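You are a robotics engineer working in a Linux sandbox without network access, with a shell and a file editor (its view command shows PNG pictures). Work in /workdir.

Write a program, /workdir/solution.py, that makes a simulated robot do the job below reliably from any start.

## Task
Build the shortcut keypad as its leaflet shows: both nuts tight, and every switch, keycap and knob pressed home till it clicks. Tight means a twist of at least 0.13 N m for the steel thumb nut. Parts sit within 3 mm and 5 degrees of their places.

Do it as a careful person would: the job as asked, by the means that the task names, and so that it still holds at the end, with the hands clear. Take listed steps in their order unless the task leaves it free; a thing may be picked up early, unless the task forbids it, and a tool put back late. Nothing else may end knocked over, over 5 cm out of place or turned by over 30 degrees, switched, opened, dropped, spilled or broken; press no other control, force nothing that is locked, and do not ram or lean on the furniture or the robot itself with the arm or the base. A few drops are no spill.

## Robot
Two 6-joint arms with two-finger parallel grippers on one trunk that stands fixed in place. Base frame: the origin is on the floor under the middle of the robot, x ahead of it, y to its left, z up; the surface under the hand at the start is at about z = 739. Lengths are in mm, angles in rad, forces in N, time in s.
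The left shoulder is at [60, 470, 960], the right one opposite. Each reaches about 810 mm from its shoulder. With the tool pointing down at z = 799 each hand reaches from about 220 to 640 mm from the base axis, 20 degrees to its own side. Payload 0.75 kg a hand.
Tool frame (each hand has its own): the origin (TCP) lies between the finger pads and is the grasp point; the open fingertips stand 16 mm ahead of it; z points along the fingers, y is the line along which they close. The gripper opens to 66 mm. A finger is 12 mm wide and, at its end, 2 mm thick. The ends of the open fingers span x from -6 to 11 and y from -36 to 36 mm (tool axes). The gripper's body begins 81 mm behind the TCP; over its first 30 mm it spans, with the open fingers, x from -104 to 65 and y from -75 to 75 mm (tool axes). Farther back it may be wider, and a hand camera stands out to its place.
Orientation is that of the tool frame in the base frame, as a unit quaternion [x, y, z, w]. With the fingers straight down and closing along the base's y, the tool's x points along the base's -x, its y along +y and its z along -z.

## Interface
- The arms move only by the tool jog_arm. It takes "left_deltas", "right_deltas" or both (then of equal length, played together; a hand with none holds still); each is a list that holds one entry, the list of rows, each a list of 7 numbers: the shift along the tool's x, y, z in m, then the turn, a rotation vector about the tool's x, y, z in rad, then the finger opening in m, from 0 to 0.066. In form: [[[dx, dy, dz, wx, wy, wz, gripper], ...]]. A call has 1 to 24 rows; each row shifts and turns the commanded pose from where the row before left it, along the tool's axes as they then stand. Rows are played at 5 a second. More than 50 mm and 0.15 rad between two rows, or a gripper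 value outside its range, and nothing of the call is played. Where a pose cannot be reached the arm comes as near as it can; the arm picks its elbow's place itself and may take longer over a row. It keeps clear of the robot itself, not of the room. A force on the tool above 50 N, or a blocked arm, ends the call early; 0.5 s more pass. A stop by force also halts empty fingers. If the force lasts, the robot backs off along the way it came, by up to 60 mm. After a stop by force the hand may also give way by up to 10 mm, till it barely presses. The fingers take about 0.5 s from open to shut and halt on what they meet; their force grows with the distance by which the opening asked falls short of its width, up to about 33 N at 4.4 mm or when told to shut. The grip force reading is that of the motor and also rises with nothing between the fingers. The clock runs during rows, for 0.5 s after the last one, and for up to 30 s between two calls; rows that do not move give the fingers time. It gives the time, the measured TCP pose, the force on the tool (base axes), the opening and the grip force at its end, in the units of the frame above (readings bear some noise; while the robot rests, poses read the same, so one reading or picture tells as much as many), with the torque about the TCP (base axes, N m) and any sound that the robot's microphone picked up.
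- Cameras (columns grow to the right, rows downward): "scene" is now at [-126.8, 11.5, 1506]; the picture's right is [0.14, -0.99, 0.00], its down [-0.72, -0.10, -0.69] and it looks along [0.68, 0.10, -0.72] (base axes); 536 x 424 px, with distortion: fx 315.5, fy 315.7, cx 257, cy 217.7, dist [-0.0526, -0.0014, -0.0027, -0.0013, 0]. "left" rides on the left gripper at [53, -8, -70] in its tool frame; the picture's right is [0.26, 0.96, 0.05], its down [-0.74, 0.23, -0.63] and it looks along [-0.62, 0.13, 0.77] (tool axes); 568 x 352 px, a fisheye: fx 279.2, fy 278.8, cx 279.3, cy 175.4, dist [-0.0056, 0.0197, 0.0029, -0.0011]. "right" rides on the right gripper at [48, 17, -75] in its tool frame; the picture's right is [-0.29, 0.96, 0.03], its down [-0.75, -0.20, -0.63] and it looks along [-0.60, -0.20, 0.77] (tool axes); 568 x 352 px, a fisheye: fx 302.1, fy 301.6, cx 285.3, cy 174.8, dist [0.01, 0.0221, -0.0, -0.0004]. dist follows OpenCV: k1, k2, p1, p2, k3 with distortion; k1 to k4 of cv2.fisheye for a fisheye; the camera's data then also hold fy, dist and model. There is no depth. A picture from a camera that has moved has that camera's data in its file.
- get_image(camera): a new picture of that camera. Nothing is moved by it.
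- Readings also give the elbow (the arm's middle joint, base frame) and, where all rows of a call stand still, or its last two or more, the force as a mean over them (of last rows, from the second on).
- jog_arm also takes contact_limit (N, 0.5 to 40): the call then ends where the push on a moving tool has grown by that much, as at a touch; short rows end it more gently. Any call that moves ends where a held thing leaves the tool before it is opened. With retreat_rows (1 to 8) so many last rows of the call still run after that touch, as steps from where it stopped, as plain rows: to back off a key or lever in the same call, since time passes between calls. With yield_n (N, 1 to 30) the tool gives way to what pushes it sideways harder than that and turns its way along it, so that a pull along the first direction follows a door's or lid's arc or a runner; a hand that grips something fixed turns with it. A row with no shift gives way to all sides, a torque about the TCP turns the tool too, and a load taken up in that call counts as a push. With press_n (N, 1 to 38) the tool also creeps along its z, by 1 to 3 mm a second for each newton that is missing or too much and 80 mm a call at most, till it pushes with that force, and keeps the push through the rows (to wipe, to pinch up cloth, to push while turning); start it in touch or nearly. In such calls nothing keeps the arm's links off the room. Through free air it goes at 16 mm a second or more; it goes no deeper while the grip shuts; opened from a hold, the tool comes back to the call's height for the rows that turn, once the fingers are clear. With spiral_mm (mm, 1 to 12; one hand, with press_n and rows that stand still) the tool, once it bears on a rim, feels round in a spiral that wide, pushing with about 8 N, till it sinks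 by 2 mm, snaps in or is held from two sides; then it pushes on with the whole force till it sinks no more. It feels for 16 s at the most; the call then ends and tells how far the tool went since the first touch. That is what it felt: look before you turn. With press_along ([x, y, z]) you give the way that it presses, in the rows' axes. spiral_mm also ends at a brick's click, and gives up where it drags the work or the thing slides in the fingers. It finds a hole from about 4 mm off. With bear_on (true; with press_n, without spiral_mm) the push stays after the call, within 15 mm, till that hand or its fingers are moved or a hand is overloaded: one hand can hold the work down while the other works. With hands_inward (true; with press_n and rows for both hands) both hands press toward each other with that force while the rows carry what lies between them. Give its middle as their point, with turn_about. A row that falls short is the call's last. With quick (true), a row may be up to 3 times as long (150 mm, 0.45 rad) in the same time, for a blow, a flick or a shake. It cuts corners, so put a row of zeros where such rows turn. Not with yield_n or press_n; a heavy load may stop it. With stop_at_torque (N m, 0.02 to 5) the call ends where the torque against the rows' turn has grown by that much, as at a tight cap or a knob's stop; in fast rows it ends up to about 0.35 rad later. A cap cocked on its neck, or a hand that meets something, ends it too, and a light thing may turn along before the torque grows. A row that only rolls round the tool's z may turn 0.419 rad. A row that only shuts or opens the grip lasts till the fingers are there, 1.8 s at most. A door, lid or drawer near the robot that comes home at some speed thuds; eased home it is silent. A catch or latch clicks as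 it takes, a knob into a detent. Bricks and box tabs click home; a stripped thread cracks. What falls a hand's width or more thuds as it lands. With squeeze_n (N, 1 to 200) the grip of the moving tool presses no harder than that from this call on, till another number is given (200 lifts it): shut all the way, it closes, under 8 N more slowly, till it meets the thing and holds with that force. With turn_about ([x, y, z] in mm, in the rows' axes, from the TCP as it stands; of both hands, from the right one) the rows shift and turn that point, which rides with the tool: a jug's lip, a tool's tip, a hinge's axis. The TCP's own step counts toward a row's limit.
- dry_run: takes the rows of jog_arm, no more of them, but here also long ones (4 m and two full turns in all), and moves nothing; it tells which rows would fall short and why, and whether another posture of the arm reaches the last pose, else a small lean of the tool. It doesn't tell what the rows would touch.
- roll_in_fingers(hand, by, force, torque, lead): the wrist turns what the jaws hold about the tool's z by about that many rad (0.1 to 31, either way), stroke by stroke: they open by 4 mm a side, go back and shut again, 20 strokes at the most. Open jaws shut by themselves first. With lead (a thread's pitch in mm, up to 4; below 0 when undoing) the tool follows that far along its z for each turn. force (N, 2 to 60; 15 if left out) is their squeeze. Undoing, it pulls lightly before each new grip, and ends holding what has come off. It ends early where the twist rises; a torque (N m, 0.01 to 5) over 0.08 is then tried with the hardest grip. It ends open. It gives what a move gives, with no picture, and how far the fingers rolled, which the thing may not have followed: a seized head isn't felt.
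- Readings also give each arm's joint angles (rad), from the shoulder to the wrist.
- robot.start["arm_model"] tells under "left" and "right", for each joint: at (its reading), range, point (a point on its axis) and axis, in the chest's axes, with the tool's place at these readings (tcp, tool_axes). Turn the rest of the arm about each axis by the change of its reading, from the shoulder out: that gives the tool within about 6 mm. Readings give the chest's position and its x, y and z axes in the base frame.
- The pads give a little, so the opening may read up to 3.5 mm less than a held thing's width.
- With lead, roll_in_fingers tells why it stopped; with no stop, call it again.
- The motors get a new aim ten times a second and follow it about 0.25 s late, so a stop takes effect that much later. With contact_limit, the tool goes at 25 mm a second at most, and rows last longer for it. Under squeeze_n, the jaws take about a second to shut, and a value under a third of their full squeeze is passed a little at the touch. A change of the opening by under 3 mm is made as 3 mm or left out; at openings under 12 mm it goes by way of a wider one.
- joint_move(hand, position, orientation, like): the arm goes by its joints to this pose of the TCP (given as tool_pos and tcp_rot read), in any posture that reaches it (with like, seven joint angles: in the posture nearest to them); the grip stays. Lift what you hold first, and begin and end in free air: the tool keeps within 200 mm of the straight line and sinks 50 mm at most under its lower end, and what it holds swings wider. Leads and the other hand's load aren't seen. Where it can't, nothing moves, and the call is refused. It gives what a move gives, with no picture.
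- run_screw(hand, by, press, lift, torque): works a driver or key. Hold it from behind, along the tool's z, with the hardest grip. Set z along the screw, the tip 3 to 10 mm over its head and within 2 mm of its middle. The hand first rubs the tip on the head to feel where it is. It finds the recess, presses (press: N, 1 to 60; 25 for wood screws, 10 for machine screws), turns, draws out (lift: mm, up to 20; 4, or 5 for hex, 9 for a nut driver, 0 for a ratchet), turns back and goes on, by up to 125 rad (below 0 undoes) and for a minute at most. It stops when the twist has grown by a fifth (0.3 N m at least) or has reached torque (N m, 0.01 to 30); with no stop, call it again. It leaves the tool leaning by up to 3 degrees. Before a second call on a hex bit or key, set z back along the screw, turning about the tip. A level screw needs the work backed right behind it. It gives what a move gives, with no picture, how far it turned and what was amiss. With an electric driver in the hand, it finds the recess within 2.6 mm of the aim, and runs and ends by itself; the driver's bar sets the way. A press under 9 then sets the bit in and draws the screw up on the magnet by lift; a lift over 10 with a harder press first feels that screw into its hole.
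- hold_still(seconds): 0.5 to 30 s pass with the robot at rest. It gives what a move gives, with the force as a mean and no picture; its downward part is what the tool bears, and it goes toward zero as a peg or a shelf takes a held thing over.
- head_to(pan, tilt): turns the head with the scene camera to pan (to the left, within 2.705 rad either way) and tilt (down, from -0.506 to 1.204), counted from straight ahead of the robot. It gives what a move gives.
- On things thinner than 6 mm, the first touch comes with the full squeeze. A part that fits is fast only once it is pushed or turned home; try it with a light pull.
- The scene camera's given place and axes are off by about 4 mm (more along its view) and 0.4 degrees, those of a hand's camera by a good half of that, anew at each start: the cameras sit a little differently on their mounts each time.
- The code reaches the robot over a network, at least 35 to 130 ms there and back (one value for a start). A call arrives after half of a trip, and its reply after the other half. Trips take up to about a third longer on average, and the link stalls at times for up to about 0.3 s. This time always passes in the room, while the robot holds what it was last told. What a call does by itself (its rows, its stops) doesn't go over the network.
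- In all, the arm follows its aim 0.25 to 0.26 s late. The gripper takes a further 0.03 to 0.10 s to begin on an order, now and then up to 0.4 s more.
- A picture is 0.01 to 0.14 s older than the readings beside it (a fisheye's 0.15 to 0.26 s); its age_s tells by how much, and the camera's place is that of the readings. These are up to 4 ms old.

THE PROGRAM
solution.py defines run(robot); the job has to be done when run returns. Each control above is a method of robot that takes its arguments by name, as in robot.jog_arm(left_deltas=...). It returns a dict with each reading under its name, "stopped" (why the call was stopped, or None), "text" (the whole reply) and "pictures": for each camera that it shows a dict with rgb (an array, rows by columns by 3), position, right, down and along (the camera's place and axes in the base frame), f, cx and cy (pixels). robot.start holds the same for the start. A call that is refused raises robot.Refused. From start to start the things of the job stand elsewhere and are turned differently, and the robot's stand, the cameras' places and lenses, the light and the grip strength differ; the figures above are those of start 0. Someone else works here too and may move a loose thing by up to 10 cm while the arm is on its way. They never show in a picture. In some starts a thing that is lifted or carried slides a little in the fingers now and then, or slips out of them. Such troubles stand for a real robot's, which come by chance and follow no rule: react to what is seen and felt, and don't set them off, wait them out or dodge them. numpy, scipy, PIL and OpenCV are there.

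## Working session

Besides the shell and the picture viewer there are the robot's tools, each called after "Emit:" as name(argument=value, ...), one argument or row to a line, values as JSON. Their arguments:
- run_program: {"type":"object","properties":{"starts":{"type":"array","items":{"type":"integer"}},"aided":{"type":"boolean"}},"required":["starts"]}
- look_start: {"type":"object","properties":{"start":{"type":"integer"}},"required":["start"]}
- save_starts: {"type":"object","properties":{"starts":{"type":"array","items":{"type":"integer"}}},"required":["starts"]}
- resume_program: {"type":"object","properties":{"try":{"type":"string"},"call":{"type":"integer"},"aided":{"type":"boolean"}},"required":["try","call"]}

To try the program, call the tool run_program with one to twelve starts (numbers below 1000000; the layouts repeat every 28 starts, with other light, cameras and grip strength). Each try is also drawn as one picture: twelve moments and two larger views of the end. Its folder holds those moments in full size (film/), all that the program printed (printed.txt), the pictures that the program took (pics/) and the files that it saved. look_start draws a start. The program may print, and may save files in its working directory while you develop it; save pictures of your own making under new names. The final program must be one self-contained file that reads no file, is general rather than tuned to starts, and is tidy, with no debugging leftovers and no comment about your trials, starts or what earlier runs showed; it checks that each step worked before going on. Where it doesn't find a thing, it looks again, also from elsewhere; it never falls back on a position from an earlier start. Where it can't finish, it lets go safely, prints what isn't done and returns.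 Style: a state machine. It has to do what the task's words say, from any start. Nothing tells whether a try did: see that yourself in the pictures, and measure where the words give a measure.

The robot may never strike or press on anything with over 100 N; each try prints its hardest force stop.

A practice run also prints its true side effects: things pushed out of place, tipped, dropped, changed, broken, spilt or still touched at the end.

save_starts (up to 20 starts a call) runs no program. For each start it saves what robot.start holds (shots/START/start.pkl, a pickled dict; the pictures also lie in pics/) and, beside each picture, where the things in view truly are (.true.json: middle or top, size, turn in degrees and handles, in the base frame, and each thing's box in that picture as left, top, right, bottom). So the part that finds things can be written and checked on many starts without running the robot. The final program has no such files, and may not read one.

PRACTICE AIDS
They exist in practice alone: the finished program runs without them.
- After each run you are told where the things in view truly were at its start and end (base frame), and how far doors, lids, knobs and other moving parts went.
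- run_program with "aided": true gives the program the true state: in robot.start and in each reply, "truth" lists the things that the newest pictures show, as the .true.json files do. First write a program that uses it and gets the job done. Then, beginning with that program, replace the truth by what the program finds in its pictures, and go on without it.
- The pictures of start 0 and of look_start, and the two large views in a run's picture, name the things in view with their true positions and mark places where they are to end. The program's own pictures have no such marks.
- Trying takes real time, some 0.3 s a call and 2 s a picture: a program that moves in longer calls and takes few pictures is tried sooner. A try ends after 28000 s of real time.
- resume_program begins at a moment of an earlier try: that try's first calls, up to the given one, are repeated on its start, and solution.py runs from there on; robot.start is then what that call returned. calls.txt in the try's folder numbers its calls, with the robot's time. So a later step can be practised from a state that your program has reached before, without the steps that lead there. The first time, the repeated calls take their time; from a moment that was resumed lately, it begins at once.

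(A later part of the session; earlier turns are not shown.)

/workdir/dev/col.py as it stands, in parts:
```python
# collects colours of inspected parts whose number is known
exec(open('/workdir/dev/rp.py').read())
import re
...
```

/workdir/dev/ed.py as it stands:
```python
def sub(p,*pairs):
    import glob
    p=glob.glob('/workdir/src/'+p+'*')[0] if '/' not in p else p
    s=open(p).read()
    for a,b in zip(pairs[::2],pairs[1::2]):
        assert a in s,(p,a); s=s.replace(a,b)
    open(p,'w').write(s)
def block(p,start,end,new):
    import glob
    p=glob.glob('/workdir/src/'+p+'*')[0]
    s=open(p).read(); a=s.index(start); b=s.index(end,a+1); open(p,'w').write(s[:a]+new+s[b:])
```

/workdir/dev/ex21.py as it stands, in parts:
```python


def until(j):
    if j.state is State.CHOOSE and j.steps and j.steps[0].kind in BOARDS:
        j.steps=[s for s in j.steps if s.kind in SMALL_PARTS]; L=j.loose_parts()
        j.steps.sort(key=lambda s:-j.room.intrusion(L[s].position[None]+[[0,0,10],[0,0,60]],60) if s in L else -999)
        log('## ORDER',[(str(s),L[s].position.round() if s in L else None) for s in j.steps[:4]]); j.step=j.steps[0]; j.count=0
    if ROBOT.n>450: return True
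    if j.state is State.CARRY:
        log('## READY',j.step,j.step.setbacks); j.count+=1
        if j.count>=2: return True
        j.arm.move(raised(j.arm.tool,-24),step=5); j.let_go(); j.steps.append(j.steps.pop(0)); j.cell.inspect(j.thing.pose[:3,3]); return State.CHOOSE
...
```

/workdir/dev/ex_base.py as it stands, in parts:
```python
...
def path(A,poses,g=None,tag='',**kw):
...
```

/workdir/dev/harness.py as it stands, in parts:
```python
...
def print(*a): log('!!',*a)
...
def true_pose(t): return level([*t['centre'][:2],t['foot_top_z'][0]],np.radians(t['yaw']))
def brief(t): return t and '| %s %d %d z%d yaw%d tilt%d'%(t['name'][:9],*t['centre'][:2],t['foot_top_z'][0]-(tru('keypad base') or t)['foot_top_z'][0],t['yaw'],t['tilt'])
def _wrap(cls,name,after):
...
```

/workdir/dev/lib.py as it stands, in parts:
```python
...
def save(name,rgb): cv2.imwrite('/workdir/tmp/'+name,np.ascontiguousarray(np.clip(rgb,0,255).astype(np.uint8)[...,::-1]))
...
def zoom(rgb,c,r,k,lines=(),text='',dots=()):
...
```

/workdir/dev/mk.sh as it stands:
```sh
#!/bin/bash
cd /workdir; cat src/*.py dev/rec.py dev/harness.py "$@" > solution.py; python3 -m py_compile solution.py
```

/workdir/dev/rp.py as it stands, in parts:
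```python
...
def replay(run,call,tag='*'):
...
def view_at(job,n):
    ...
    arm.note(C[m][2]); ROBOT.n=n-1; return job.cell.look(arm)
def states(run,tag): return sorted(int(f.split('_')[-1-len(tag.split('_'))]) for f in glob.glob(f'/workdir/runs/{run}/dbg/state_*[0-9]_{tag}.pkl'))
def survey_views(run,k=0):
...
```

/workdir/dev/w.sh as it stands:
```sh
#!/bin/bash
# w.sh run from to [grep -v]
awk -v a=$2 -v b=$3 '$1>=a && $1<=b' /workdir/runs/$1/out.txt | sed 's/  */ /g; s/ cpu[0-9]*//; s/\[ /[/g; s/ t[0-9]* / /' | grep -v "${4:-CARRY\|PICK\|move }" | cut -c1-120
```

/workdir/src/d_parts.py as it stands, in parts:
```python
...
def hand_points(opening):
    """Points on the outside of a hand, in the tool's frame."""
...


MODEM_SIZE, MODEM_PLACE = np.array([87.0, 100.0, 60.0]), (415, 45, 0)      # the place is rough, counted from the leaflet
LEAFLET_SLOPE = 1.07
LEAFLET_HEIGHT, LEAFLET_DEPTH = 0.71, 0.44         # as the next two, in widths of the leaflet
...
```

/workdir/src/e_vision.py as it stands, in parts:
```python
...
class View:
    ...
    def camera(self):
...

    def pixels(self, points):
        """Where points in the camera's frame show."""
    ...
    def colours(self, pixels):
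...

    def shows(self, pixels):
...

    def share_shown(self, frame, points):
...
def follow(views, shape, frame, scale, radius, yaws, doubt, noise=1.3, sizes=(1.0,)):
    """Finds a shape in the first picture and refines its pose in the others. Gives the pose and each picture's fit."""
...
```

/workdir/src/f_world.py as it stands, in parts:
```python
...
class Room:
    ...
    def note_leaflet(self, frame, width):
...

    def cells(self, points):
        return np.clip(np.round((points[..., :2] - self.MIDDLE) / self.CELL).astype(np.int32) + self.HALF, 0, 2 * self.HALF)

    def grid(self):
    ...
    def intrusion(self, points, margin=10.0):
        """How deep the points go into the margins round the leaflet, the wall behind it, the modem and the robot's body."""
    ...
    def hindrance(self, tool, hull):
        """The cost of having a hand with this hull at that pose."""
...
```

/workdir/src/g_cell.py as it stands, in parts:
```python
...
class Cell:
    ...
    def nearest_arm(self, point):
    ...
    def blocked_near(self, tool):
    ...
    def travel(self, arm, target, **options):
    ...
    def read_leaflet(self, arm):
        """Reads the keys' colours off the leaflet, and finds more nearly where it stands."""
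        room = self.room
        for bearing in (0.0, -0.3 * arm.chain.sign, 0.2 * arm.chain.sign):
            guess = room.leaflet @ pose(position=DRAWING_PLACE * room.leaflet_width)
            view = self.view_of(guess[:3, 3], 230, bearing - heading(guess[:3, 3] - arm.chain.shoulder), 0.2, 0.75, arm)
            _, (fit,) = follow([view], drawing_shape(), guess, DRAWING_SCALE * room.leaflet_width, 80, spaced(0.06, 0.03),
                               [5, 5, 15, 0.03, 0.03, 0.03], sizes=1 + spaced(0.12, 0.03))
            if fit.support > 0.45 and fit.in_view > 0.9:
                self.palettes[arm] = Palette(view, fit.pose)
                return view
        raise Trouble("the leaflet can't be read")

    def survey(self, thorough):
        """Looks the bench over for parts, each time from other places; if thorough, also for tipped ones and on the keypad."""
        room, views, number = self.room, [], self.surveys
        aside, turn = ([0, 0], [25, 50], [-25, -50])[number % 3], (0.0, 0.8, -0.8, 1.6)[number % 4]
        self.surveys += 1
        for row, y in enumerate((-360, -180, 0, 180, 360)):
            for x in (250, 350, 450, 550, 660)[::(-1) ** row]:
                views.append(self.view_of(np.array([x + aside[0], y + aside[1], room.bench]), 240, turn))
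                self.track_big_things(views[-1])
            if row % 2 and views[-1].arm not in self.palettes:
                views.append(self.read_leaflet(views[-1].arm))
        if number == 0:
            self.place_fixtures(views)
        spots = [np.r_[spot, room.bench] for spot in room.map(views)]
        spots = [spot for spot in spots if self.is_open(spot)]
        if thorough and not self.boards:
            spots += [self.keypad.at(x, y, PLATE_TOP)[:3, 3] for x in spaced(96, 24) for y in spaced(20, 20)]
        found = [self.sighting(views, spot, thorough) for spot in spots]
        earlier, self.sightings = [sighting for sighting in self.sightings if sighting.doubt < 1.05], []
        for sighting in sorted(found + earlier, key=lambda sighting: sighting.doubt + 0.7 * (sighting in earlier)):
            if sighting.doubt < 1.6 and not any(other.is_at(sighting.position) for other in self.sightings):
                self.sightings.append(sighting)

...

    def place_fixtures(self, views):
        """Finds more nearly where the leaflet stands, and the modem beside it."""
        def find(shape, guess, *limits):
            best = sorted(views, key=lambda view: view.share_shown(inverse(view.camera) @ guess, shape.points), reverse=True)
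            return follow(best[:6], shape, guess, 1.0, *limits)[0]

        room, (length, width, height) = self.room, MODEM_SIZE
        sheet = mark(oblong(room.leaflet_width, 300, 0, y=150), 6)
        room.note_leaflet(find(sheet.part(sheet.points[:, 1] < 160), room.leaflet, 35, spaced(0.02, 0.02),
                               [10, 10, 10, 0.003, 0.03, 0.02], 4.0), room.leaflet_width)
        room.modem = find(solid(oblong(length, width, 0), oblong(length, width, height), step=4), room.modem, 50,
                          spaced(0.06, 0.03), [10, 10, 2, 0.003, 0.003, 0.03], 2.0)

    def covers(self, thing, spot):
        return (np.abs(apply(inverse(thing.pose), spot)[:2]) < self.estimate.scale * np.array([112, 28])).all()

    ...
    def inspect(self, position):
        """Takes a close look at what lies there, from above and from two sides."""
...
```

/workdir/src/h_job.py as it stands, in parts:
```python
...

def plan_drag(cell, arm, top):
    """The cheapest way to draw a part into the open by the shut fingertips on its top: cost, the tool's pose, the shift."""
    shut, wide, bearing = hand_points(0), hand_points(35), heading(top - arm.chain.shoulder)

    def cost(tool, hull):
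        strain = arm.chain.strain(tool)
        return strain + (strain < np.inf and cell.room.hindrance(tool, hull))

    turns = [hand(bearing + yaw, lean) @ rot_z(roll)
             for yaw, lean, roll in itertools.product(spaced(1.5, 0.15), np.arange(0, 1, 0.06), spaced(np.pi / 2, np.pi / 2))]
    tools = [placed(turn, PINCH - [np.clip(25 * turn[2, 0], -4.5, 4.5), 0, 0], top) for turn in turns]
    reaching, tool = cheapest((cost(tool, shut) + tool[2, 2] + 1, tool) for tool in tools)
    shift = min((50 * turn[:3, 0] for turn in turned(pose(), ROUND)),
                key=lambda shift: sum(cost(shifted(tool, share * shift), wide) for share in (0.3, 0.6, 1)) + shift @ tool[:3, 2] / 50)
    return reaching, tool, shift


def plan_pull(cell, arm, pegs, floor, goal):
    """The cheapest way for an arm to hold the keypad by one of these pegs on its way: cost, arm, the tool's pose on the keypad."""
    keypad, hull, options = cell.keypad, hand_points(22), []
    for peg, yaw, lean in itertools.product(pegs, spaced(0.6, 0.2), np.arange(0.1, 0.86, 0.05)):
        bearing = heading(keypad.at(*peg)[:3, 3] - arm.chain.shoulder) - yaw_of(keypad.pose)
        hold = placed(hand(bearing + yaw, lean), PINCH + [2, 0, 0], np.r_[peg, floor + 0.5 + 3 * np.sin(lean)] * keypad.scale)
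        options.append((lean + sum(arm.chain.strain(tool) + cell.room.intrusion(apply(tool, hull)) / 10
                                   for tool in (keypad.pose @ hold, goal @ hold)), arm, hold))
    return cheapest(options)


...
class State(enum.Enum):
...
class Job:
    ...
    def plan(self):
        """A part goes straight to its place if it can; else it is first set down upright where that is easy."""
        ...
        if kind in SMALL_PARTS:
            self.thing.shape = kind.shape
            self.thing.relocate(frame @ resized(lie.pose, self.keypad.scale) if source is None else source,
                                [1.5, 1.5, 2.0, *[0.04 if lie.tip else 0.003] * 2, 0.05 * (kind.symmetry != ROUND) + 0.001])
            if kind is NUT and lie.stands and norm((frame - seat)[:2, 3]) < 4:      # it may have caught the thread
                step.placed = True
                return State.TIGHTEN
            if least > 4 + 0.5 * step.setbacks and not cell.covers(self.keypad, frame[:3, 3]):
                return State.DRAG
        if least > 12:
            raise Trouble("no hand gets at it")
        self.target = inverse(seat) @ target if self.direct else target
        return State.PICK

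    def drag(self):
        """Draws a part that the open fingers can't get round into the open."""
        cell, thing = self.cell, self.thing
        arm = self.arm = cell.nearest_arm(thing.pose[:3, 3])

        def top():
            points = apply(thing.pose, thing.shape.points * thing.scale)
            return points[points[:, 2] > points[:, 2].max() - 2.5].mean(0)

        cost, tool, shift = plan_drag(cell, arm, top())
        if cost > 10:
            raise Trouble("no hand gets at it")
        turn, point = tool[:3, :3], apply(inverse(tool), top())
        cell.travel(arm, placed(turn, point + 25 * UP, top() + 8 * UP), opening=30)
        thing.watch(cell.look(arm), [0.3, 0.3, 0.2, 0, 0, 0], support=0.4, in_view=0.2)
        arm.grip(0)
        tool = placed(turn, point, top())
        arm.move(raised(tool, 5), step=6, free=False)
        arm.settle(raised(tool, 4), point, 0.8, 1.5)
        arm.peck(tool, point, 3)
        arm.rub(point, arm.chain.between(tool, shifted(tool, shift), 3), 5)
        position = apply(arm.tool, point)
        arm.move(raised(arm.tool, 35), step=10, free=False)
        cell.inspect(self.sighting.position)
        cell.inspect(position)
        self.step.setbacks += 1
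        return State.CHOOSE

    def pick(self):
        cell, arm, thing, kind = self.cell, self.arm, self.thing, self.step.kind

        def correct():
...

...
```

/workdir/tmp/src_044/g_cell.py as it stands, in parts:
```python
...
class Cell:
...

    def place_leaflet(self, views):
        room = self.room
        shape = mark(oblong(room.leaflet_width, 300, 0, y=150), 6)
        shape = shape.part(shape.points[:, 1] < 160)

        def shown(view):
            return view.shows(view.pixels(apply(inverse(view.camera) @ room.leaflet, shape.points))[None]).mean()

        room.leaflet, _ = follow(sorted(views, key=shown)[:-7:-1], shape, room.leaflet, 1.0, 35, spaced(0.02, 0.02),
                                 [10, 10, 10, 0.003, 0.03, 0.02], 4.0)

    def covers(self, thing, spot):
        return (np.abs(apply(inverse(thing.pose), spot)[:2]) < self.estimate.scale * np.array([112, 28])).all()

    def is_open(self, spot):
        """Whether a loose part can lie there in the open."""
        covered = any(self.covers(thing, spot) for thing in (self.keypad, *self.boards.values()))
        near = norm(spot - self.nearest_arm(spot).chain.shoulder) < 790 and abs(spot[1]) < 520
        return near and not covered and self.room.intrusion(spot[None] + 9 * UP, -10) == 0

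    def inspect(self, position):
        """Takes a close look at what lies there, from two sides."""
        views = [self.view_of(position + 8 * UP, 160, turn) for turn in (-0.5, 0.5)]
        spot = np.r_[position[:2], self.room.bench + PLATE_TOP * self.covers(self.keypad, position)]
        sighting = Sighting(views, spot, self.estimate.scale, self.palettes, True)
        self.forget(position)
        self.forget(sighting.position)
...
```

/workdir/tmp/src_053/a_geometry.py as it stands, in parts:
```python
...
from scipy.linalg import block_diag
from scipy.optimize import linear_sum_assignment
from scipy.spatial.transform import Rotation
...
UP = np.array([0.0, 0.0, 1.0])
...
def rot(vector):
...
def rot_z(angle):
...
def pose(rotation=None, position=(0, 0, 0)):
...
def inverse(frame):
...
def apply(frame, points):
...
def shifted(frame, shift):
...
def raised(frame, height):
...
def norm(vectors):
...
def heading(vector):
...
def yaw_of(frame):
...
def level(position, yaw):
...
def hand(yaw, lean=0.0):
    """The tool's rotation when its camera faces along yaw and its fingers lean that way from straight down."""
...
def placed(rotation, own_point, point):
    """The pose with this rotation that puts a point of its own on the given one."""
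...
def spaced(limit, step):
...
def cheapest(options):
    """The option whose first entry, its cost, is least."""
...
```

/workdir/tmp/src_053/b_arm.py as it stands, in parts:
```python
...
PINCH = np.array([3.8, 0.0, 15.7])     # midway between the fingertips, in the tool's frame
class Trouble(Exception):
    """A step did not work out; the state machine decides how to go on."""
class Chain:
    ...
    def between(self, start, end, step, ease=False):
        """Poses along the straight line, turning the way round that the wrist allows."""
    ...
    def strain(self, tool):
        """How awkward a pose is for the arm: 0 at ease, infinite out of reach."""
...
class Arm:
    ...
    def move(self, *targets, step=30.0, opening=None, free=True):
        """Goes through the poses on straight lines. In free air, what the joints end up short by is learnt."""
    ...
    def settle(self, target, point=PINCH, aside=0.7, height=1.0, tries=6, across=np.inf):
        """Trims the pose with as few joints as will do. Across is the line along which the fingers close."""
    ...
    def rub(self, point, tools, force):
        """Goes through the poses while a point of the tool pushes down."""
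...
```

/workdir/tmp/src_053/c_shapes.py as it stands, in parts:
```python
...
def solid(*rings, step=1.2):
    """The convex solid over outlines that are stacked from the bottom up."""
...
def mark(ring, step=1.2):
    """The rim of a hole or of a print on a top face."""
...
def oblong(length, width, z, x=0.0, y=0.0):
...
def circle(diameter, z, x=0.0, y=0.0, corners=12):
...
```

View /workdir/tmp/m.png

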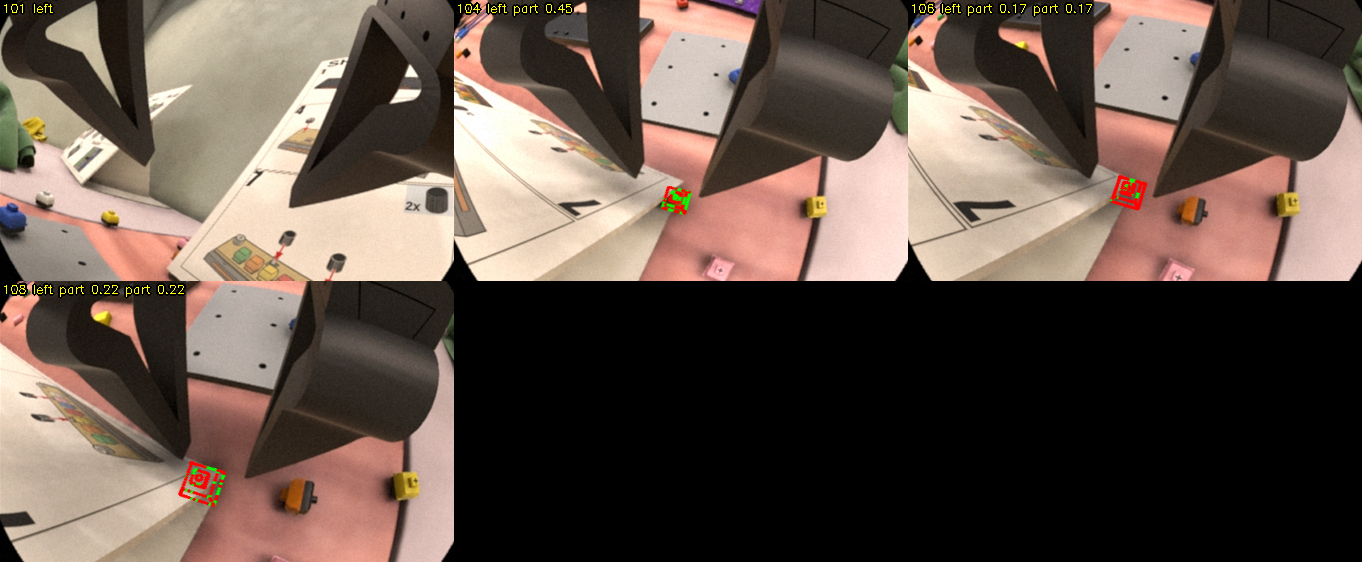

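```bash
cd /workdir && cat > tmp/a.py <<'E'
exec(open('/workdir/dev/rp.py').read())
run='054_start68'
j=replay(run,101,'PLAN'); r=j.room
j.plan(); T=j.thing.pose@j.grasp; H=hand_points(28)
builtins.print(r.leaflet_width,r.leaflet.round(2),apply(inverse(r.leaflet),j.thing.pose[:3,3]),r.intrusion(apply(T,H)),r.intrusion(apply(T,H[H[:,2]>0]),3))
builtins.print([t for n in ROBOT.C for t in ROBOT.C[n][2].get('truth') or [] if 'leaf' in t['name']][:1])
ims=[]
for n in (96,98,104,106):
    v=view_at(j,n); w=r.leaflet_width
    P=mark(oblong(w,300,0,y=150),3).points; u=v.pixels(apply(inverse(v.camera)@r.leaflet,P))
    c=v.pixels(apply(inverse(v.camera),j.thing.pose[:3,3]))
    ims.append(zoom(v.lens['rgb'],c,(70,70),2.5,text=str(n),dots=[(u,(255,0,0))]))
save('m.png',grid(ims,4))
E
python3 tmp/a.py
```

```text
438.9832349609082 [[  0.06   0.48  -0.87 593.32]
 [ -1.     0.03  -0.05  67.21]
 [  0.     0.88   0.48 709.79]
 [  0.     0.     0.     1.  ]] [-195.82   28.57    7.76] 4.5162890169328875 0.0
[{'name': 'keypad leaflet', 'centre': [686.0, 48.0, 866.0], 'size': [437.0, 200.0, 276.0], 'yaw': -87.0, 'tilt': 0, 'foot_top_z': [728.0, 1004.0]}]
```

View /workdir/tmp/m.png

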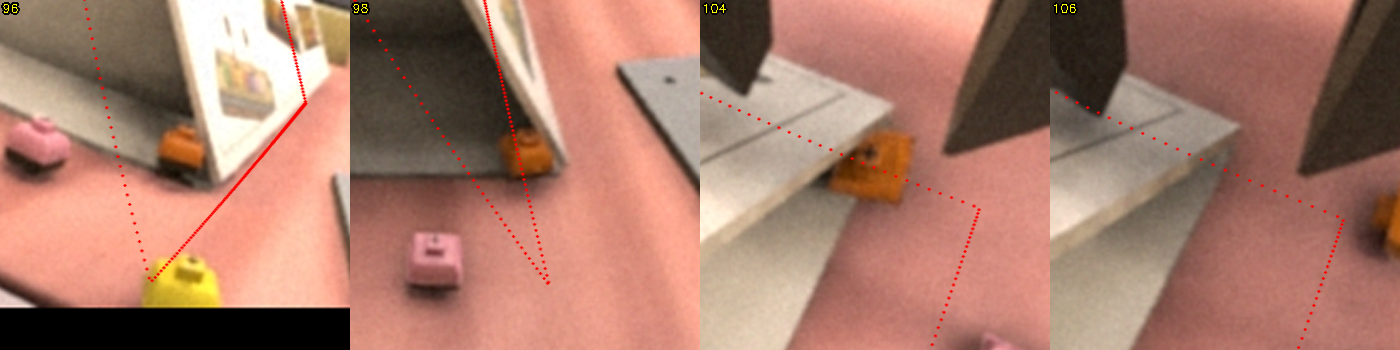

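```bash
cd /workdir && cat > dev/lf.py <<'E'
exec(open('/workdir/dev/rp.py').read())
ims=[]
for run in sorted(os.path.basename(r) for a in sys.argv[1:] for r in glob.glob('/workdir/runs/'+a+'*')):
    j0=replay(run,states(run,'SURVEY')[0],'SURVEY'); L0,w=j0.room.leaflet,j0.room.leaflet_width
    j,V=survey_views(run); r=j.room; r.note_leaflet(L0,w)
    T={t['name']:t for n in sorted(ROBOT.C,reverse=True) if n<130 for t in ROBOT.C[n][2].get('truth') or []}
    t=T['keypad leaflet']; off=j.keypad.pose[:2,3]-T['keypad base']['centre'][:2]
    F=level([*(t['centre'][:2]+off),r.bench],np.radians(t['yaw']))@pose(position=[0,-t['size'][1]/2,0])
    def e(L): d=inverse(F)@L; return '%5.1f %5.1f %5.1f yaw%5.1f sl%.3f'%(*d[:3,3],np.degrees(yaw_of(d)),np.arccos(d[2,2]))
    t0=time.time(); j.cell.place_fixtures(V)
    builtins.print(run,'w %d'%(w-t['size'][0]),e(L0),'|',e(r.leaflet),'w %d'%(r.leaflet_width-t['size'][0]),'%.1fs'%(time.time()-t0))
    for s in (-1,1):
        p=apply(r.leaflet,np.array([s*r.leaflet_width/2,0,0])); v=max(V,key=lambda v:v.share_shown(inverse(v.camera),circle(60,0)+p)/norm(v.camera[:3,3]-p))
        u=v.pixels(apply(inverse(v.camera)@r.leaflet,mark(oblong(r.leaflet_width,300,0,y=150),5).points))
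        ims.append(zoom(v.lens['rgb'],v.pixels(apply(inverse(v.camera),p)),(32,32),2,text=run[-2:],dots=[(u,(255,0,0))]))
save('m.png',grid(ims,10))
E
python3 dev/lf.py 051 053 054
```

```text
Traceback (most recent call last):
  File "/workdir/dev/lf.py", line 7, in <module>
    t=T['keypad leaflet']; off=j.keypad.pose[:2,3]-T['keypad base']['centre'][:2]
      ~^^^^^^^^^^^^^^^^^^
KeyError: 'keypad leaflet'
```

View /workdir/tmp/m.png

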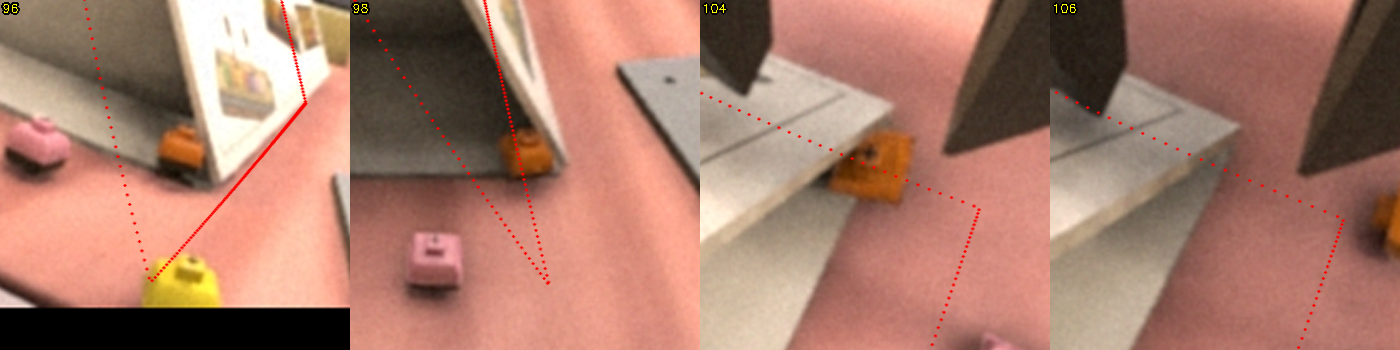

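```bash
cd /workdir && python3 - <<'E'
s=open('dev/lf.py').read()
s=s.replace("if n<130 for t","for t").replace("    t=T['keypad leaflet'];","    if 'keypad leaflet' not in T: T['keypad leaflet']={'centre':apply(level(L0[:3,3],yaw_of(L0)),np.array([0,100,0])),'yaw':np.degrees(yaw_of(L0)),'size':[w+99,200]}\n    t=T['keypad leaflet'];")
open('dev/lf.py','w').write(s)
E
python3 dev/lf.py 051 053 054
```

```text
051_start50 w -99  -6.9  -5.2   0.3 yaw  0.0 sl1.064 |  -5.0 -12.5   4.5 yaw -1.1 sl1.060 w -99 0.1s
051_start51 w 0   9.1   5.3   2.4 yaw -0.6 sl1.063 |  -0.8   0.8   5.0 yaw  0.5 sl1.056 w 0 0.1s
051_start52 w 5  -2.5   8.4   1.3 yaw  1.3 sl1.067 |  -0.6   0.5   3.5 yaw -0.7 sl1.063 w 5 0.1s
051_start53 w 6 -10.7  10.7   0.5 yaw  0.6 sl1.067 | -15.7  -7.6  12.1 yaw  0.0 sl1.063 w 6 0.1s
051_start54 w -99  -6.7  -6.3   0.4 yaw  0.0 sl1.067 |  10.5  -6.6   5.6 yaw -1.4 sl1.062 w -99 0.1s
051_start55 w 0 -12.1  -4.7   0.0 yaw  1.8 sl1.066 |  -2.8   4.7   1.8 yaw  0.2 sl1.062 w 0 0.1s
051_start56 w 1  -8.7 -15.3   0.9 yaw  0.2 sl1.066 |   2.4   2.2   5.1 yaw -0.0 sl1.064 w 1 0.1s
051_start57 w 1  -8.1  13.5   0.6 yaw -0.7 sl1.065 |   3.4   6.0  -1.0 yaw -0.1 sl1.062 w 1 0.1s
053_start56 w 0  -8.5 -17.4   1.5 yaw  0.0 sl1.066 |  -3.6  -4.9  11.1 yaw  0.1 sl1.062 w 0 0.1s
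053_start58 w 6   9.7   2.4   0.7 yaw -0.6 sl1.068 |  -1.0   1.0   5.4 yaw  0.5 sl1.065 w 6 0.1s
053_start59 w 8  -6.7  12.2   1.1 yaw  0.6 sl1.067 |  -0.3   3.9   0.4 yaw  0.4 sl1.058 w 8 0.1s
053_start60 w 8  -1.2  10.8   1.3 yaw  1.4 sl1.066 |   2.0   6.8  -1.9 yaw  0.6 sl1.063 w 8 0.1s
053_start61 w -99   0.4  -3.9   1.4 yaw  0.0 sl1.066 |   0.4   0.9   6.1 yaw -0.8 sl1.060 w -99 0.1s
053_start68 w 1  -0.6   4.5   2.0 yaw  0.4 sl1.066 |   0.1   0.4   4.8 yaw -0.1 sl1.061 w 1 0.1s
054_start56 w 0  -8.4 -15.3   0.6 yaw  0.0 sl1.066 |  -4.2  -4.2  10.6 yaw -0.1 sl1.064 w 0 0.1s
054_start68 w 1  -0.6   4.9   1.8 yaw  0.4 sl1.066 | -15.2  12.7 -26.8 yaw  0.4 sl1.066 w 1 0.1s
```

View /workdir/tmp/m.png

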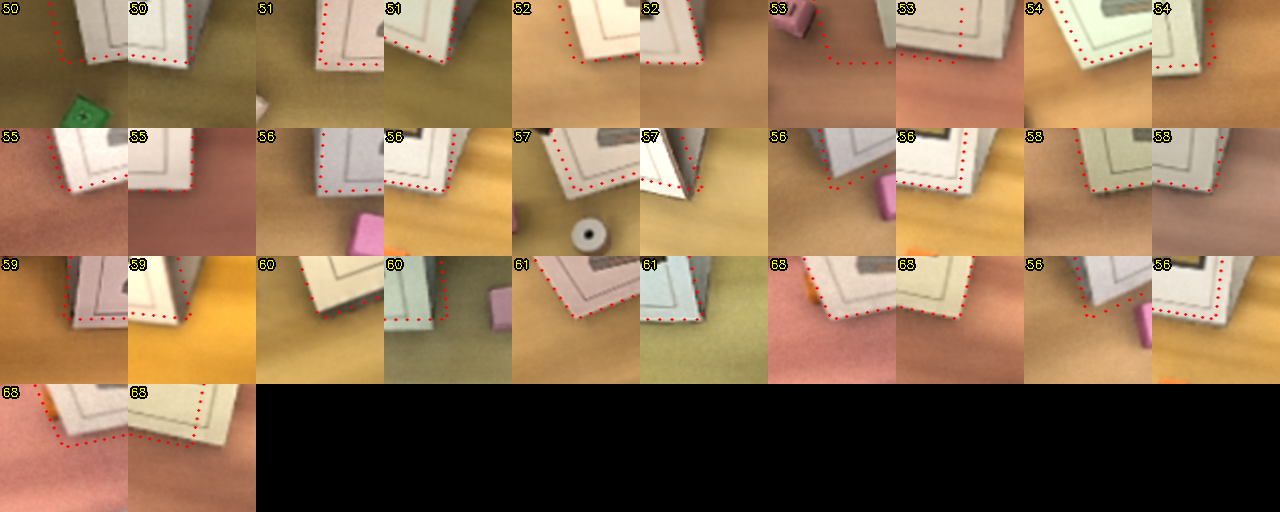

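```bash
cd /workdir && head -18 src/a_geometry.py && cat > tmp/e.py <<'E'
exec(open('dev/ed.py').read())
sub('a_geo','import linear_sum_assignment','import differential_evolution, linear_sum_assignment')
block('g_cell','    def place_fixtures(self, views):','    def covers(','')
sub('g_cell','            self.place_fixtures(views)','            room.place_leaflet(views)\n            room.place_modem(views)',
'"""Reads the keys\' colours off the leaflet, and finds more nearly where it stands."""','"""Reads the keys\' colours off the leaflet."""')
sub('f_world','''    def cells(self, points):''','''    def place_leaflet(self, views):
        """Finds more nearly where the leaflet stands, by its paper having more blue than what shows beside it."""
        foot, cameras = level([*self.leaflet[:2, 3], self.bench], yaw_of(self.leaflet)), [inverse(view.camera) for view in views]

        def sheet(x, y, yaw, wider):
            return foot @ level([x, y, LEAFLET_FOOT], yaw) @ pose(rot([LEAFLET_SLOPE, 0, 0])), self.leaflet_width + wider

        def mismatch(change):
            (frame, width), contrast = sheet(*change), 0.0
            rims = [[(x * width, inset, 0) for x in spaced(0.48, 0.04)]
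                    + [(side * (width / 2 - inset), y, 0) for side in (-1, 1) for y in range(5, 100, 10)] for inset in (-2, 2)]
            for view, camera in zip(views, cameras):
                pixels = view.pixels(apply(camera @ frame, np.array(rims)))
                outside, inside = view.colours(pixels)[..., 2]
                contrast += np.tanh((inside - outside) / 60) @ view.shows(pixels).min(0)
            return -contrast

        limits = [(-25, 25), (-25, 25), (-0.05, 0.05), (-15, 8)]
        self.note_leaflet(*sheet(*differential_evolution(mismatch, limits, seed=0, maxiter=30, polish=False).x))

    def place_modem(self, views):
        shape = solid(*(oblong(*MODEM_SIZE[:2], z) for z in (0, MODEM_SIZE[2])), step=4)
        best = sorted(views, key=lambda view: -view.share_shown(inverse(view.camera) @ self.modem, shape.points))[:6]
        self.modem, _ = follow(best, shape, self.modem, 1.0, 50, spaced(0.06, 0.03), [10, 10, 2, 0.003, 0.003, 0.03], 2.0)

    def cells(self, points):''')
sub('d_parts','LEAFLET_SLOPE = 1.07','LEAFLET_SLOPE, LEAFLET_FOOT = 1.065, 3.0')
sub('/workdir/dev/lf.py','j.cell.place_fixtures(V)','r.place_leaflet(V); r.place_modem(V)',
"save('m.png'","""    p=r.modem[:3,3]+30*UP; S=solid(*(oblong(*MODEM_SIZE[:2], z) for z in (0, MODEM_SIZE[2])), step=7); v=max(V,key=lambda v:v.share_shown(inverse(v.camera)@r.modem,S.points)**3/norm(v.camera[:3,3]-p))
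    ims.append(zoom(v.lens['rgb'],v.pixels(apply(inverse(v.camera),p)),(128,128),0.5,dots=[(v.pixels(apply(inverse(v.camera)@r.modem,S.points)),(255,0,0))]))
save('m.png'""",'grid(ims,10)','grid(ims,12)')
E
python3 tmp/e.py; python3 dev/lf.py 051 053 054 | cut -d'|' -f2 | paste - -
```

```text
"""Builds the shortcut keypad from its leaflet with two soft arms and their cameras.

Lengths are in mm, angles in rad, poses are 4 x 4 matrices in the base frame.
"""
import enum
import itertools

import cv2
import numpy as np
from scipy.linalg import block_diag
from scipy.optimize import linear_sum_assignment
from scipy.spatial.transform import Rotation

# ---------------------------------------------------------------- geometry

UP = np.array([0.0, 0.0, 1.0])
TOOL_DOWN = np.diag([-1.0, 1.0, -1.0])

  -1.1 -13.7   3.0 yaw -1.2 sl1.065 w -107 1.7s	  -2.1  -0.0   3.0 yaw  0.8 sl1.065 w 2 1.9s
   1.8   1.8   3.0 yaw -0.8 sl1.065 w 1 1.7s	   2.8   3.6   3.0 yaw -0.4 sl1.065 w 0 1.8s
   8.1  -7.4   3.0 yaw -1.6 sl1.065 w -102 1.6s	  -0.5   3.2   3.0 yaw  0.5 sl1.065 w -2 2.1s
   0.7   1.9   3.0 yaw -0.1 sl1.065 w 1 1.8s	  -0.2   1.9   3.0 yaw -0.1 sl1.065 w 1 1.4s
   1.0   2.1   3.0 yaw  0.0 sl1.065 w 3 1.5s	   0.4   3.2   3.0 yaw  0.1 sl1.065 w 1 2.0s
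   0.2  -0.1   3.0 yaw  0.4 sl1.065 w 2 1.8s	   0.1   2.1   3.0 yaw  0.5 sl1.065 w 3 1.5s
   0.2   2.5   3.0 yaw -1.0 sl1.065 w -99 1.8s	   0.4   2.5   3.0 yaw -0.1 sl1.065 w 1 2.2s
   0.9   2.0   3.0 yaw -0.2 sl1.065 w 1 1.4s	   1.5   3.6   3.0 yaw -0.4 sl1.065 w -1 1.8s
```

View /workdir/tmp/m.png

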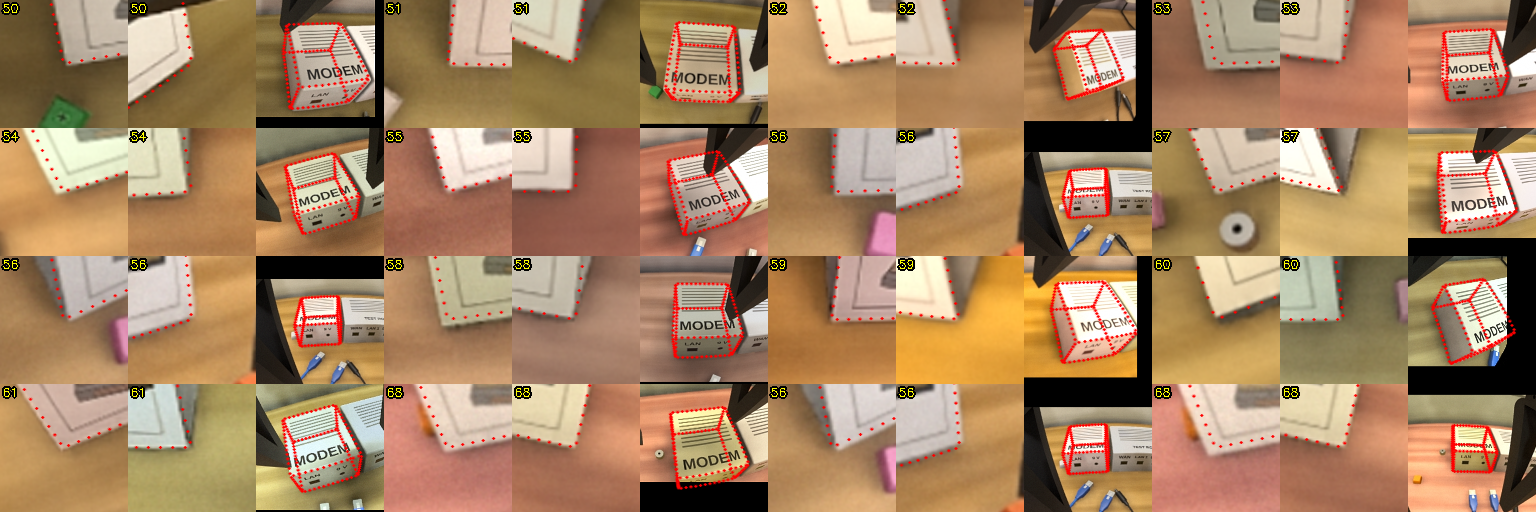

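```bash
cd /workdir && cat > tmp/e.py <<'E'
exec(open('dev/ed.py').read())
block('h_job','def plan_drag(','def plan_pull(','''def plan_sweep(cell, arm, middle):
    """The cheapest way to sweep a part into the open with the shut fingertips: cost, the tool's pose behind it, the shift."""
    shut, wide, bearing = hand_points(0), hand_points(35), heading(middle - arm.chain.shoulder)
    best = (np.inf, None, None)
    for lean, yaw, roll, way in itertools.product(np.arange(0, 1.1, 0.08), spaced(1.6, 0.2), spaced(np.pi / 2, np.pi / 2),
                                                  circle(2, 0)):
        turn = hand(bearing + yaw, lean) @ rot_z(roll)
        tool, cost = placed(turn, PINCH - [np.clip(25 * turn[2, 0], -4.5, 4.5), 0, 0], middle - 14 * way), 1 + turn[2, 2]
        for distance, hull in ((0, shut), (30, shut), (60, wide)):
            cost += arm.chain.strain(shifted(tool, distance * way))
            if cost < best[0]:
                cost += cell.room.hindrance(shifted(tool, distance * way), hull) + cell.blocked_near(tool)
        best = cheapest([best, (cost, tool, 60 * way)])
    return best


''')
block('h_job','    def drag(self):','    def pick(self):','''    def sweep(self):
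        """Sweeps a part that the open fingers can't get round into the open."""
        cell, thing = self.cell, self.thing
        arm = self.arm = cell.nearest_arm(thing.pose[:3, 3])
        middle = apply(thing.pose, thing.shape.points.mean(0) * thing.scale)
        cost, tool, shift = plan_sweep(cell, arm, middle)
        if cost > 12:
            raise Trouble("no hand gets at it")
        cell.blocked.append(tool)       # a second time, another way is tried
        cell.travel(arm, raised(tool @ pose(position=-15 * UP), 20), opening=0)
        arm.move(raised(tool, 10), step=6, free=False)
        arm.settle(raised(tool, 10), PINCH, 1.0, 1.5)
        arm.rub(PINCH, [raised(tool, 5), *arm.chain.between(tool, shifted(tool, shift), 3)], 2)
        arm.move(raised(arm.tool, 35), step=10, free=False)
        cell.inspect(middle)
        cell.inspect(middle + 0.8 * shift)
        self.step.setbacks += 1
        return State.CHOOSE

''')
sub('h_job','    DRAG = ','    SWEEP = ','State.DRAG','State.SWEEP')
sub('/workdir/dev/harness.py',"'DRAG'","'SWEEP'")
E
python3 tmp/e.py; cat > tmp/a.py <<'E'
exec(open('/workdir/dev/rp.py').read())
for run,n in (('054_start68',101),('054_start56',194)):
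    j0=replay(run,states(run,'SURVEY')[0],'SURVEY'); L0,w=j0.room.leaflet,j0.room.leaflet_width
    k,V=survey_views(run); k.room.note_leaflet(L0,w); k.room.place_leaflet(V); k.room.place_modem(V)
    j=replay(run,n,'PLAN'); r=j.room; r.leaflet,r.leaflet_width,r.modem=k.room.leaflet,k.room.leaflet_width,k.room.modem
    _pc=plan_carry
    def plan_carry(*a):
        o=_pc(*a)
        if o[2] is not None: T=o[2]@o[3]; builtins.print(' carry',a[1].side,a[-1],'%.2f'%o[0],T[:3,2].round(2),T[:3,1].round(2),'intr %.1f'%(r.intrusion(apply(T,hand_points(28)),20)-20))
        return o
    builtins.print(j.plan(),apply(inverse(r.leaflet),j.thing.pose[:3,3]),r.leaflet_width/2); plan_carry=_pc
    t0=time.time(); arm=j.cell.nearest_arm(j.thing.pose[:3,3]); c,T,s=plan_sweep(j.cell,arm,apply(j.thing.pose,j.thing.shape.points.mean(0)))
    builtins.print(' sweep %.2f'%c,T[:3,2].round(2),T[:3,1].round(2),s.round(),'intr %.1f'%(r.intrusion(apply(T,hand_points(0)),20)-20),time.time()-t0)
E
python3 tmp/a.py
```

```text
 carry left True 4.49 [ 0.03 -0.2  -0.98] [-0.99 -0.17 -0.  ] intr 1.7
 carry left False 1.50 [ 0.16 -0.25 -0.96] [ 0.84  0.54 -0.  ] intr -3.8
State.PICK [-221.17    5.82   -7.57] 217.80474016680154
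 sweep 0.70 [-0.   -0.46 -0.89] [ 0.    0.89 -0.46] [-54. -31.   0.] intr -8.5 2.0016636848449707
 carry right False 25.50 [ 0.71 -0.06 -0.7 ] [ 0.08  1.   -0.  ] intr 25.1
State.SWEEP [352.81   7.85 -20.15] 219.22388627921853
 sweep 5.85 [ 0.72 -0.02 -0.7 ] [0.03 1.   0.  ] [-62.   0.   0.] intr 10.6 0.66086745262146
```

```bash
cd /workdir && sed -i 's/ROBOT.n>450/ROBOT.n>330/' dev/ex21.py && dev/mk.sh dev/ex21.py
```

```text
(no output)
```

Emit:
run_program(
  starts=[56,40,28],
  aided=true,
)

```text
start 56: the program ran to its end; ended at 431 s after 234 calls; force stops 0; side effects: kp cap white is still touched; picture: runs/055_start56/film.png
truly, at the start (base frame, mm): keypad base middle [575.0, 106.0, 753.0], turned -76.0 degrees; keypad circuit board middle [401.0, -58.0, 749.0], turned -91.0 degrees; switch plate middle [367.0, 244.0, 762.0], turned -75.0 degrees; steel thumb nut middle [446.0, 207.0, 744.0], turned 48.0 degrees; steel thumb nut middle [393.0, 99.0, 744.0], turned -71.0 degrees; pink key switch middle [510.0, 263.0, 748.0], turned -145.0 degrees; orange key switch middle [465.0, 1.0, 748.0], turned -21.0 degrees; yellow key switch middle [437.0, 255.0, 748.0], turned 15.0 degrees; red key switch middle [591.0, 410.0, 748.0], turned 41.0 degrees; green key switch middle [428.0, 313.0, 748.0], turned -95.0 degrees; blue key switch middle [308.0, 205.0, 748.0], turned -52.0 degrees; white key switch middle [424.0, 392.0, 748.0], turned 22.0 degrees; pink keycap middle [600.0, 325.0, 744.0], turned 82.0 degrees; orange keycap middle [612.0, -80.0, 744.0], turned 96.0 degrees; yellow keycap middle [476.0, -33.0, 744.0], turned 4.0 degrees; red keycap middle [565.0, -49.0, 744.0], turned -130.0 degrees
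truly, at the end (base frame, mm):

start 40: the program ran to its end; ended at 455 s after 257 calls; force stops 0; side effects: kp switch orange is still touched; picture: runs/055_start40/film.png
truly, at the start (base frame, mm): keypad base middle [455.0, 37.0, 742.0], turned -86.0 degrees; keypad circuit board middle [310.0, 190.0, 747.0], turned -94.0 degrees; switch plate middle [322.0, -120.0, 740.0], turned -85.0 degrees; steel thumb nut middle [656.0, -302.0, 732.0], turned 126.0 degrees; steel thumb nut middle [348.0, 267.0, 732.0], turned 89.0 degrees; green key switch middle [540.0, 14.0, 736.0], turned -168.0 degrees; yellow key switch middle [555.0, 354.0, 736.0], turned 112.0 degrees; red key switch middle [360.0, 152.0, 736.0], turned 42.0 degrees; blue key switch middle [474.0, 265.0, 742.0], turned 57.0 degrees; pink key switch middle [617.0, 305.0, 736.0], turned -91.0 degrees; white key switch middle [489.0, 353.0, 736.0], turned 153.0 degrees; green keycap middle [486.0, -251.0, 732.0], turned 65.0 degrees; orange keycap middle [567.0, -258.0, 732.0], turned 89.0 degrees; yellow keycap middle [518.0, 94.0, 732.0], turned -51.0 degrees; red keycap middle [545.0, -43.0, 732.0], turned 89.0 degrees; blue keycap middle [436.0, -187.0, 732.0], turned 176.0 degrees
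truly, at the end (base frame, mm): keypad base middle [455.0, 37.0, 742.0], turned -86.0 degrees; keypad circuit board middle [310.0, 190.0, 747.0], turned -94.0 degrees; switch plate middle [322.0, -120.0, 740.0], turned -85.0 degrees; steel thumb nut middle [656.0, -302.0, 732.0], turned 126.0 degrees; steel thumb nut middle [348.0, 267.0, 732.0], turned 89.0 degrees; orange key switch middle [368.0, 69.0, 760.0], turned 120.0 degrees; red key switch middle [360.0, 152.0, 736.0], turned 42.0 degrees; pink key switch middle [617.0, 305.0, 736.0], turned -91.0 degrees; green keycap middle [486.0, -251.0, 732.0], turned 65.0 degrees; orange keycap middle [567.0, -258.0, 732.0], turned 89.0 degrees; red keycap middle [545.0, -43.0, 732.0], turned 89.0 degrees; blue keycap middle [436.0, -187.0, 732.0], turned 176.0 degrees; pink keycap middle [550.0, -115.0, 732.0], turned -117.0 degrees; white keycap middle [339.0, 14.0, 732.0], turned 83.0 degrees; black knob middle [250.0, 70.0, 735.0], turned 39.0 degrees; black knob middle [559.0, -210.0, 735.0], turned -110.0 degrees

start 28: the program ran to its end; ended at 382 s after 224 calls; force stops 0; side effects: kp cap white is still touched; picture: runs/055_start28/film.png
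truly, at the start (base frame, mm): keypad base middle [575.0, 106.0, 753.0], turned -76.0 degrees; keypad circuit board middle [401.0, -58.0, 749.0], turned -91.0 degrees; switch plate middle [367.0, 244.0, 762.0], turned -75.0 degrees; steel thumb nut middle [446.0, 207.0, 744.0], turned 48.0 degrees; steel thumb nut middle [393.0, 99.0, 744.0], turned -71.0 degrees; pink key switch middle [510.0, 263.0, 748.0], turned -145.0 degrees; orange key switch middle [465.0, 1.0, 748.0], turned -21.0 degrees; yellow key switch middle [437.0, 255.0, 748.0], turned 15.0 degrees; red key switch middle [591.0, 410.0, 748.0], turned 41.0 degrees; green key switch middle [428.0, 313.0, 748.0], turned -95.0 degrees; blue key switch middle [308.0, 205.0, 748.0], turned -52.0 degrees; white key switch middle [424.0, 392.0, 748.0], turned 22.0 degrees; pink keycap middle [600.0, 325.0, 744.0], turned 82.0 degrees; yellow keycap middle [476.0, -33.0, 744.0], turned 4.0 degrees; green keycap middle [462.0, 118.0, 744.0], turned -80.0 degrees; blue keycap middle [493.0, -101.0, 744.0], turned -108.0 degrees
truly, at the end (base frame, mm):
```

```bash
cd /workdir; for s in 56 28 40; do dev/w.sh 055_start$s 85 500 "FIND\|PICK\|  at\| at "| cut -c1-100 | head -32; echo; done
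```

```text
92 parts 18 of 74 missing [] worst 0.37 scale 0.960
92 ## ORDER [('keycap 1', array([606., 324., 738.])), ('keycap 7', array([711., -220., 740.])), ('ke
98 inspect keycap 0.70 tip0.0 [606.5 323.8 0. ] col1 0.48
106 gap 16.3
108 ## READY keycap 1 0
118 inspect keycap 0.70 tip0.0 [605.9 324.8 0. ] col1 0.49
125 inspect keycap 0.69 tip0.0 [711.5 -219.3 1. ] col7 0.38
125 SWEEP keycap 7
131 move right [721. -219. 768.] miss [1.4 -4.1 0.3]
134 unsettled [0.26 -1.41 -2.15 -0. ]
143 inspect thumb nut -0.39 tip1.6 [716.7 -232.6 -0.8] col1 3.14
149 inspect keycap 0.73 tip0.0 [655.8 -237.5 0.3] col7 0.24
155 inspect keycap 0.84 tip0.0 [656. -237.3 0.2] col7 0.02
162 fit part s0.58 v1.00 m2.6 [-0.4 1. 0.8 -0.1 -0. -0.2]
170 unsettled [-0.96 -0.21 -2.69 0.01]
171 gap 16.7
172 move right [652. -244. 779.] miss [2.2 1. 4.3]
173 SET_DOWN keycap 7
175 move right [349. 74. 772.] miss [4.2 2.1 3.3]
188 inspect keycap 0.73 tip0.0 [346.6 81.8 -0.3] col7 0.26
194 inspect keycap 0.72 tip0.0 [346.6 81.6 -0.1] col7 0.29
204 gap 16.7
206 SET_DOWN keycap 7
219 inspect keycap 0.79 tip0.0 [348.2 83.3 0.4] col7 0.13
225 inspect keycap 0.75 tip0.0 [348.3 83.3 0.1] col7 0.20
232 gap 16.3
234 ## READY keycap 7 2.0
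234 END

92 parts 18 of 77 missing [] worst 0.68 scale 0.960
92 ## ORDER [('keycap 1', array([607., 324., 739.])), ('keycap 7', array([712., -220., 739.])), ('ke
98 inspect keycap 0.72 tip0.0 [606.5 323.9 0.8] col1 0.29
107 gap 16.3
109 ## READY keycap 1 0
119 inspect keycap 0.78 tip0.0 [604.5 324.6 0.7] col1 0.16
126 inspect keycap 0.67 tip0.0 [712.1 -219.3 1.2] col7 0.30
126 SWEEP keycap 7
135 unsettled [1.22 -1.69 1.66 0. ]
144 inspect thumb nut -0.08 tip1.6 [717.9 -238.4 6.9] col1 2.15
150 inspect keycap 0.78 tip0.0 [647.1 -228.8 -0. ] col7 0.17
156 inspect keycap 0.87 tip0.0 [647.3 -228.5 -0.6] col7 0.00
157 move right [648. -228. 804.] miss [3. -0.2 3. ]
164 gap 16.6
165 move right [648. -227. 783.] miss [3.2 2. 1.4]
166 SET_DOWN keycap 7
181 inspect keycap 0.74 tip0.0 [346.1 95. -0.2] col7 0.27
187 inspect keycap 0.71 tip0.0 [346.3 95.5 -0.9] col7 0.30
194 gap 16.3
196 SET_DOWN keycap 7
209 inspect keycap 0.72 tip0.0 [345. 99.4 -0.4] col7 0.29
215 inspect keycap 0.71 tip0.0 [345.1 99.6 -0.5] col7 0.32
222 gap 16.6
224 ## READY keycap 7 2.0
224 END

94 parts 18 of 67 missing [] worst 0.95 scale 0.926
94 ## ORDER [('switch 7', array([638., -408., 729.])), ('switch 2', array([589., 262., 736.])), ('sw
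101 inspect thumb nut 0.02 tip1.6 [626.6 -425.3 11.6] col1 1.86
108 inspect thumb nut 0.49 tip1.6 [600.1 -157.1 4.8] col1 0.67
114 inspect thumb nut 0.44 tip0.0 [536.1 -371.6 3.8] col1 0.77
120 inspect thumb nut 0.44 tip0.0 [538.8 -413.9 4. ] col1 0.77
127 inspect thumb nut 0.51 tip0.0 [489.4 352.3 5.6] col1 0.67
130 fit part s0.50 v1.00 m0.4 [-0.6 0.2 -1.4 -0. 0. -0.1]
137 gap 13.3
139 ## READY switch 7 0
149 inspect thumb nut 0.52 tip0.0 [491.6 352.3 5.2] col1 0.66
155 inspect switch 0.49 tip0.0 [588.2 262.7 5.5] col2 0.76
157 move left [584. 268. 805.] miss [3.7 -1.1 1.3]
158 fit part s0.38 v1.00 m1.0 [-1. 0.1 -5.9 -0. 0. 2.1]
158 fit part s0.39 v1.00 m0.9 [-0.9 0.1 -5.5 0. 0. 2.3]
160 fit part s0.47 v1.00 m0.7 [-1. -0.6 -0.8 -0. -0. 1.4]
162 fit part s0.08 v1.00 m0.6 [-0.1 0.6 -2.8 0. -0. -0.1]
162 fit part s0.34 v0.95 m6.6 [15.2 -1.6 0.9 0. 0. -0. ]
168 gap 0.0
168 !! switch 2: the fingers missed it
168 RECOVER switch 2
181 inspect switch 0.62 tip1.8 [586.4 275.9 3. ] col2 0.57
182 move left [585. 280. 801.] miss [4. 1. 2.5]
195 gap 13.3
197 SET_DOWN switch 2
212 inspect switch 0.71 tip2.3 [352.4 66. 1.1] col2 0.46
218 inspect switch 0.74 tip1.8 [355.9 68.5 1. ] col2 0.45
226 gap 13.3
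228 SET_DOWN switch 2
242 inspect switch 0.66 tip0.0 [370.1 71.9 1.1] col2 0.65
248 inspect switch 0.63 tip0.6 [365.9 69.6 0.1] col2 0.73
255 gap 13.0
```

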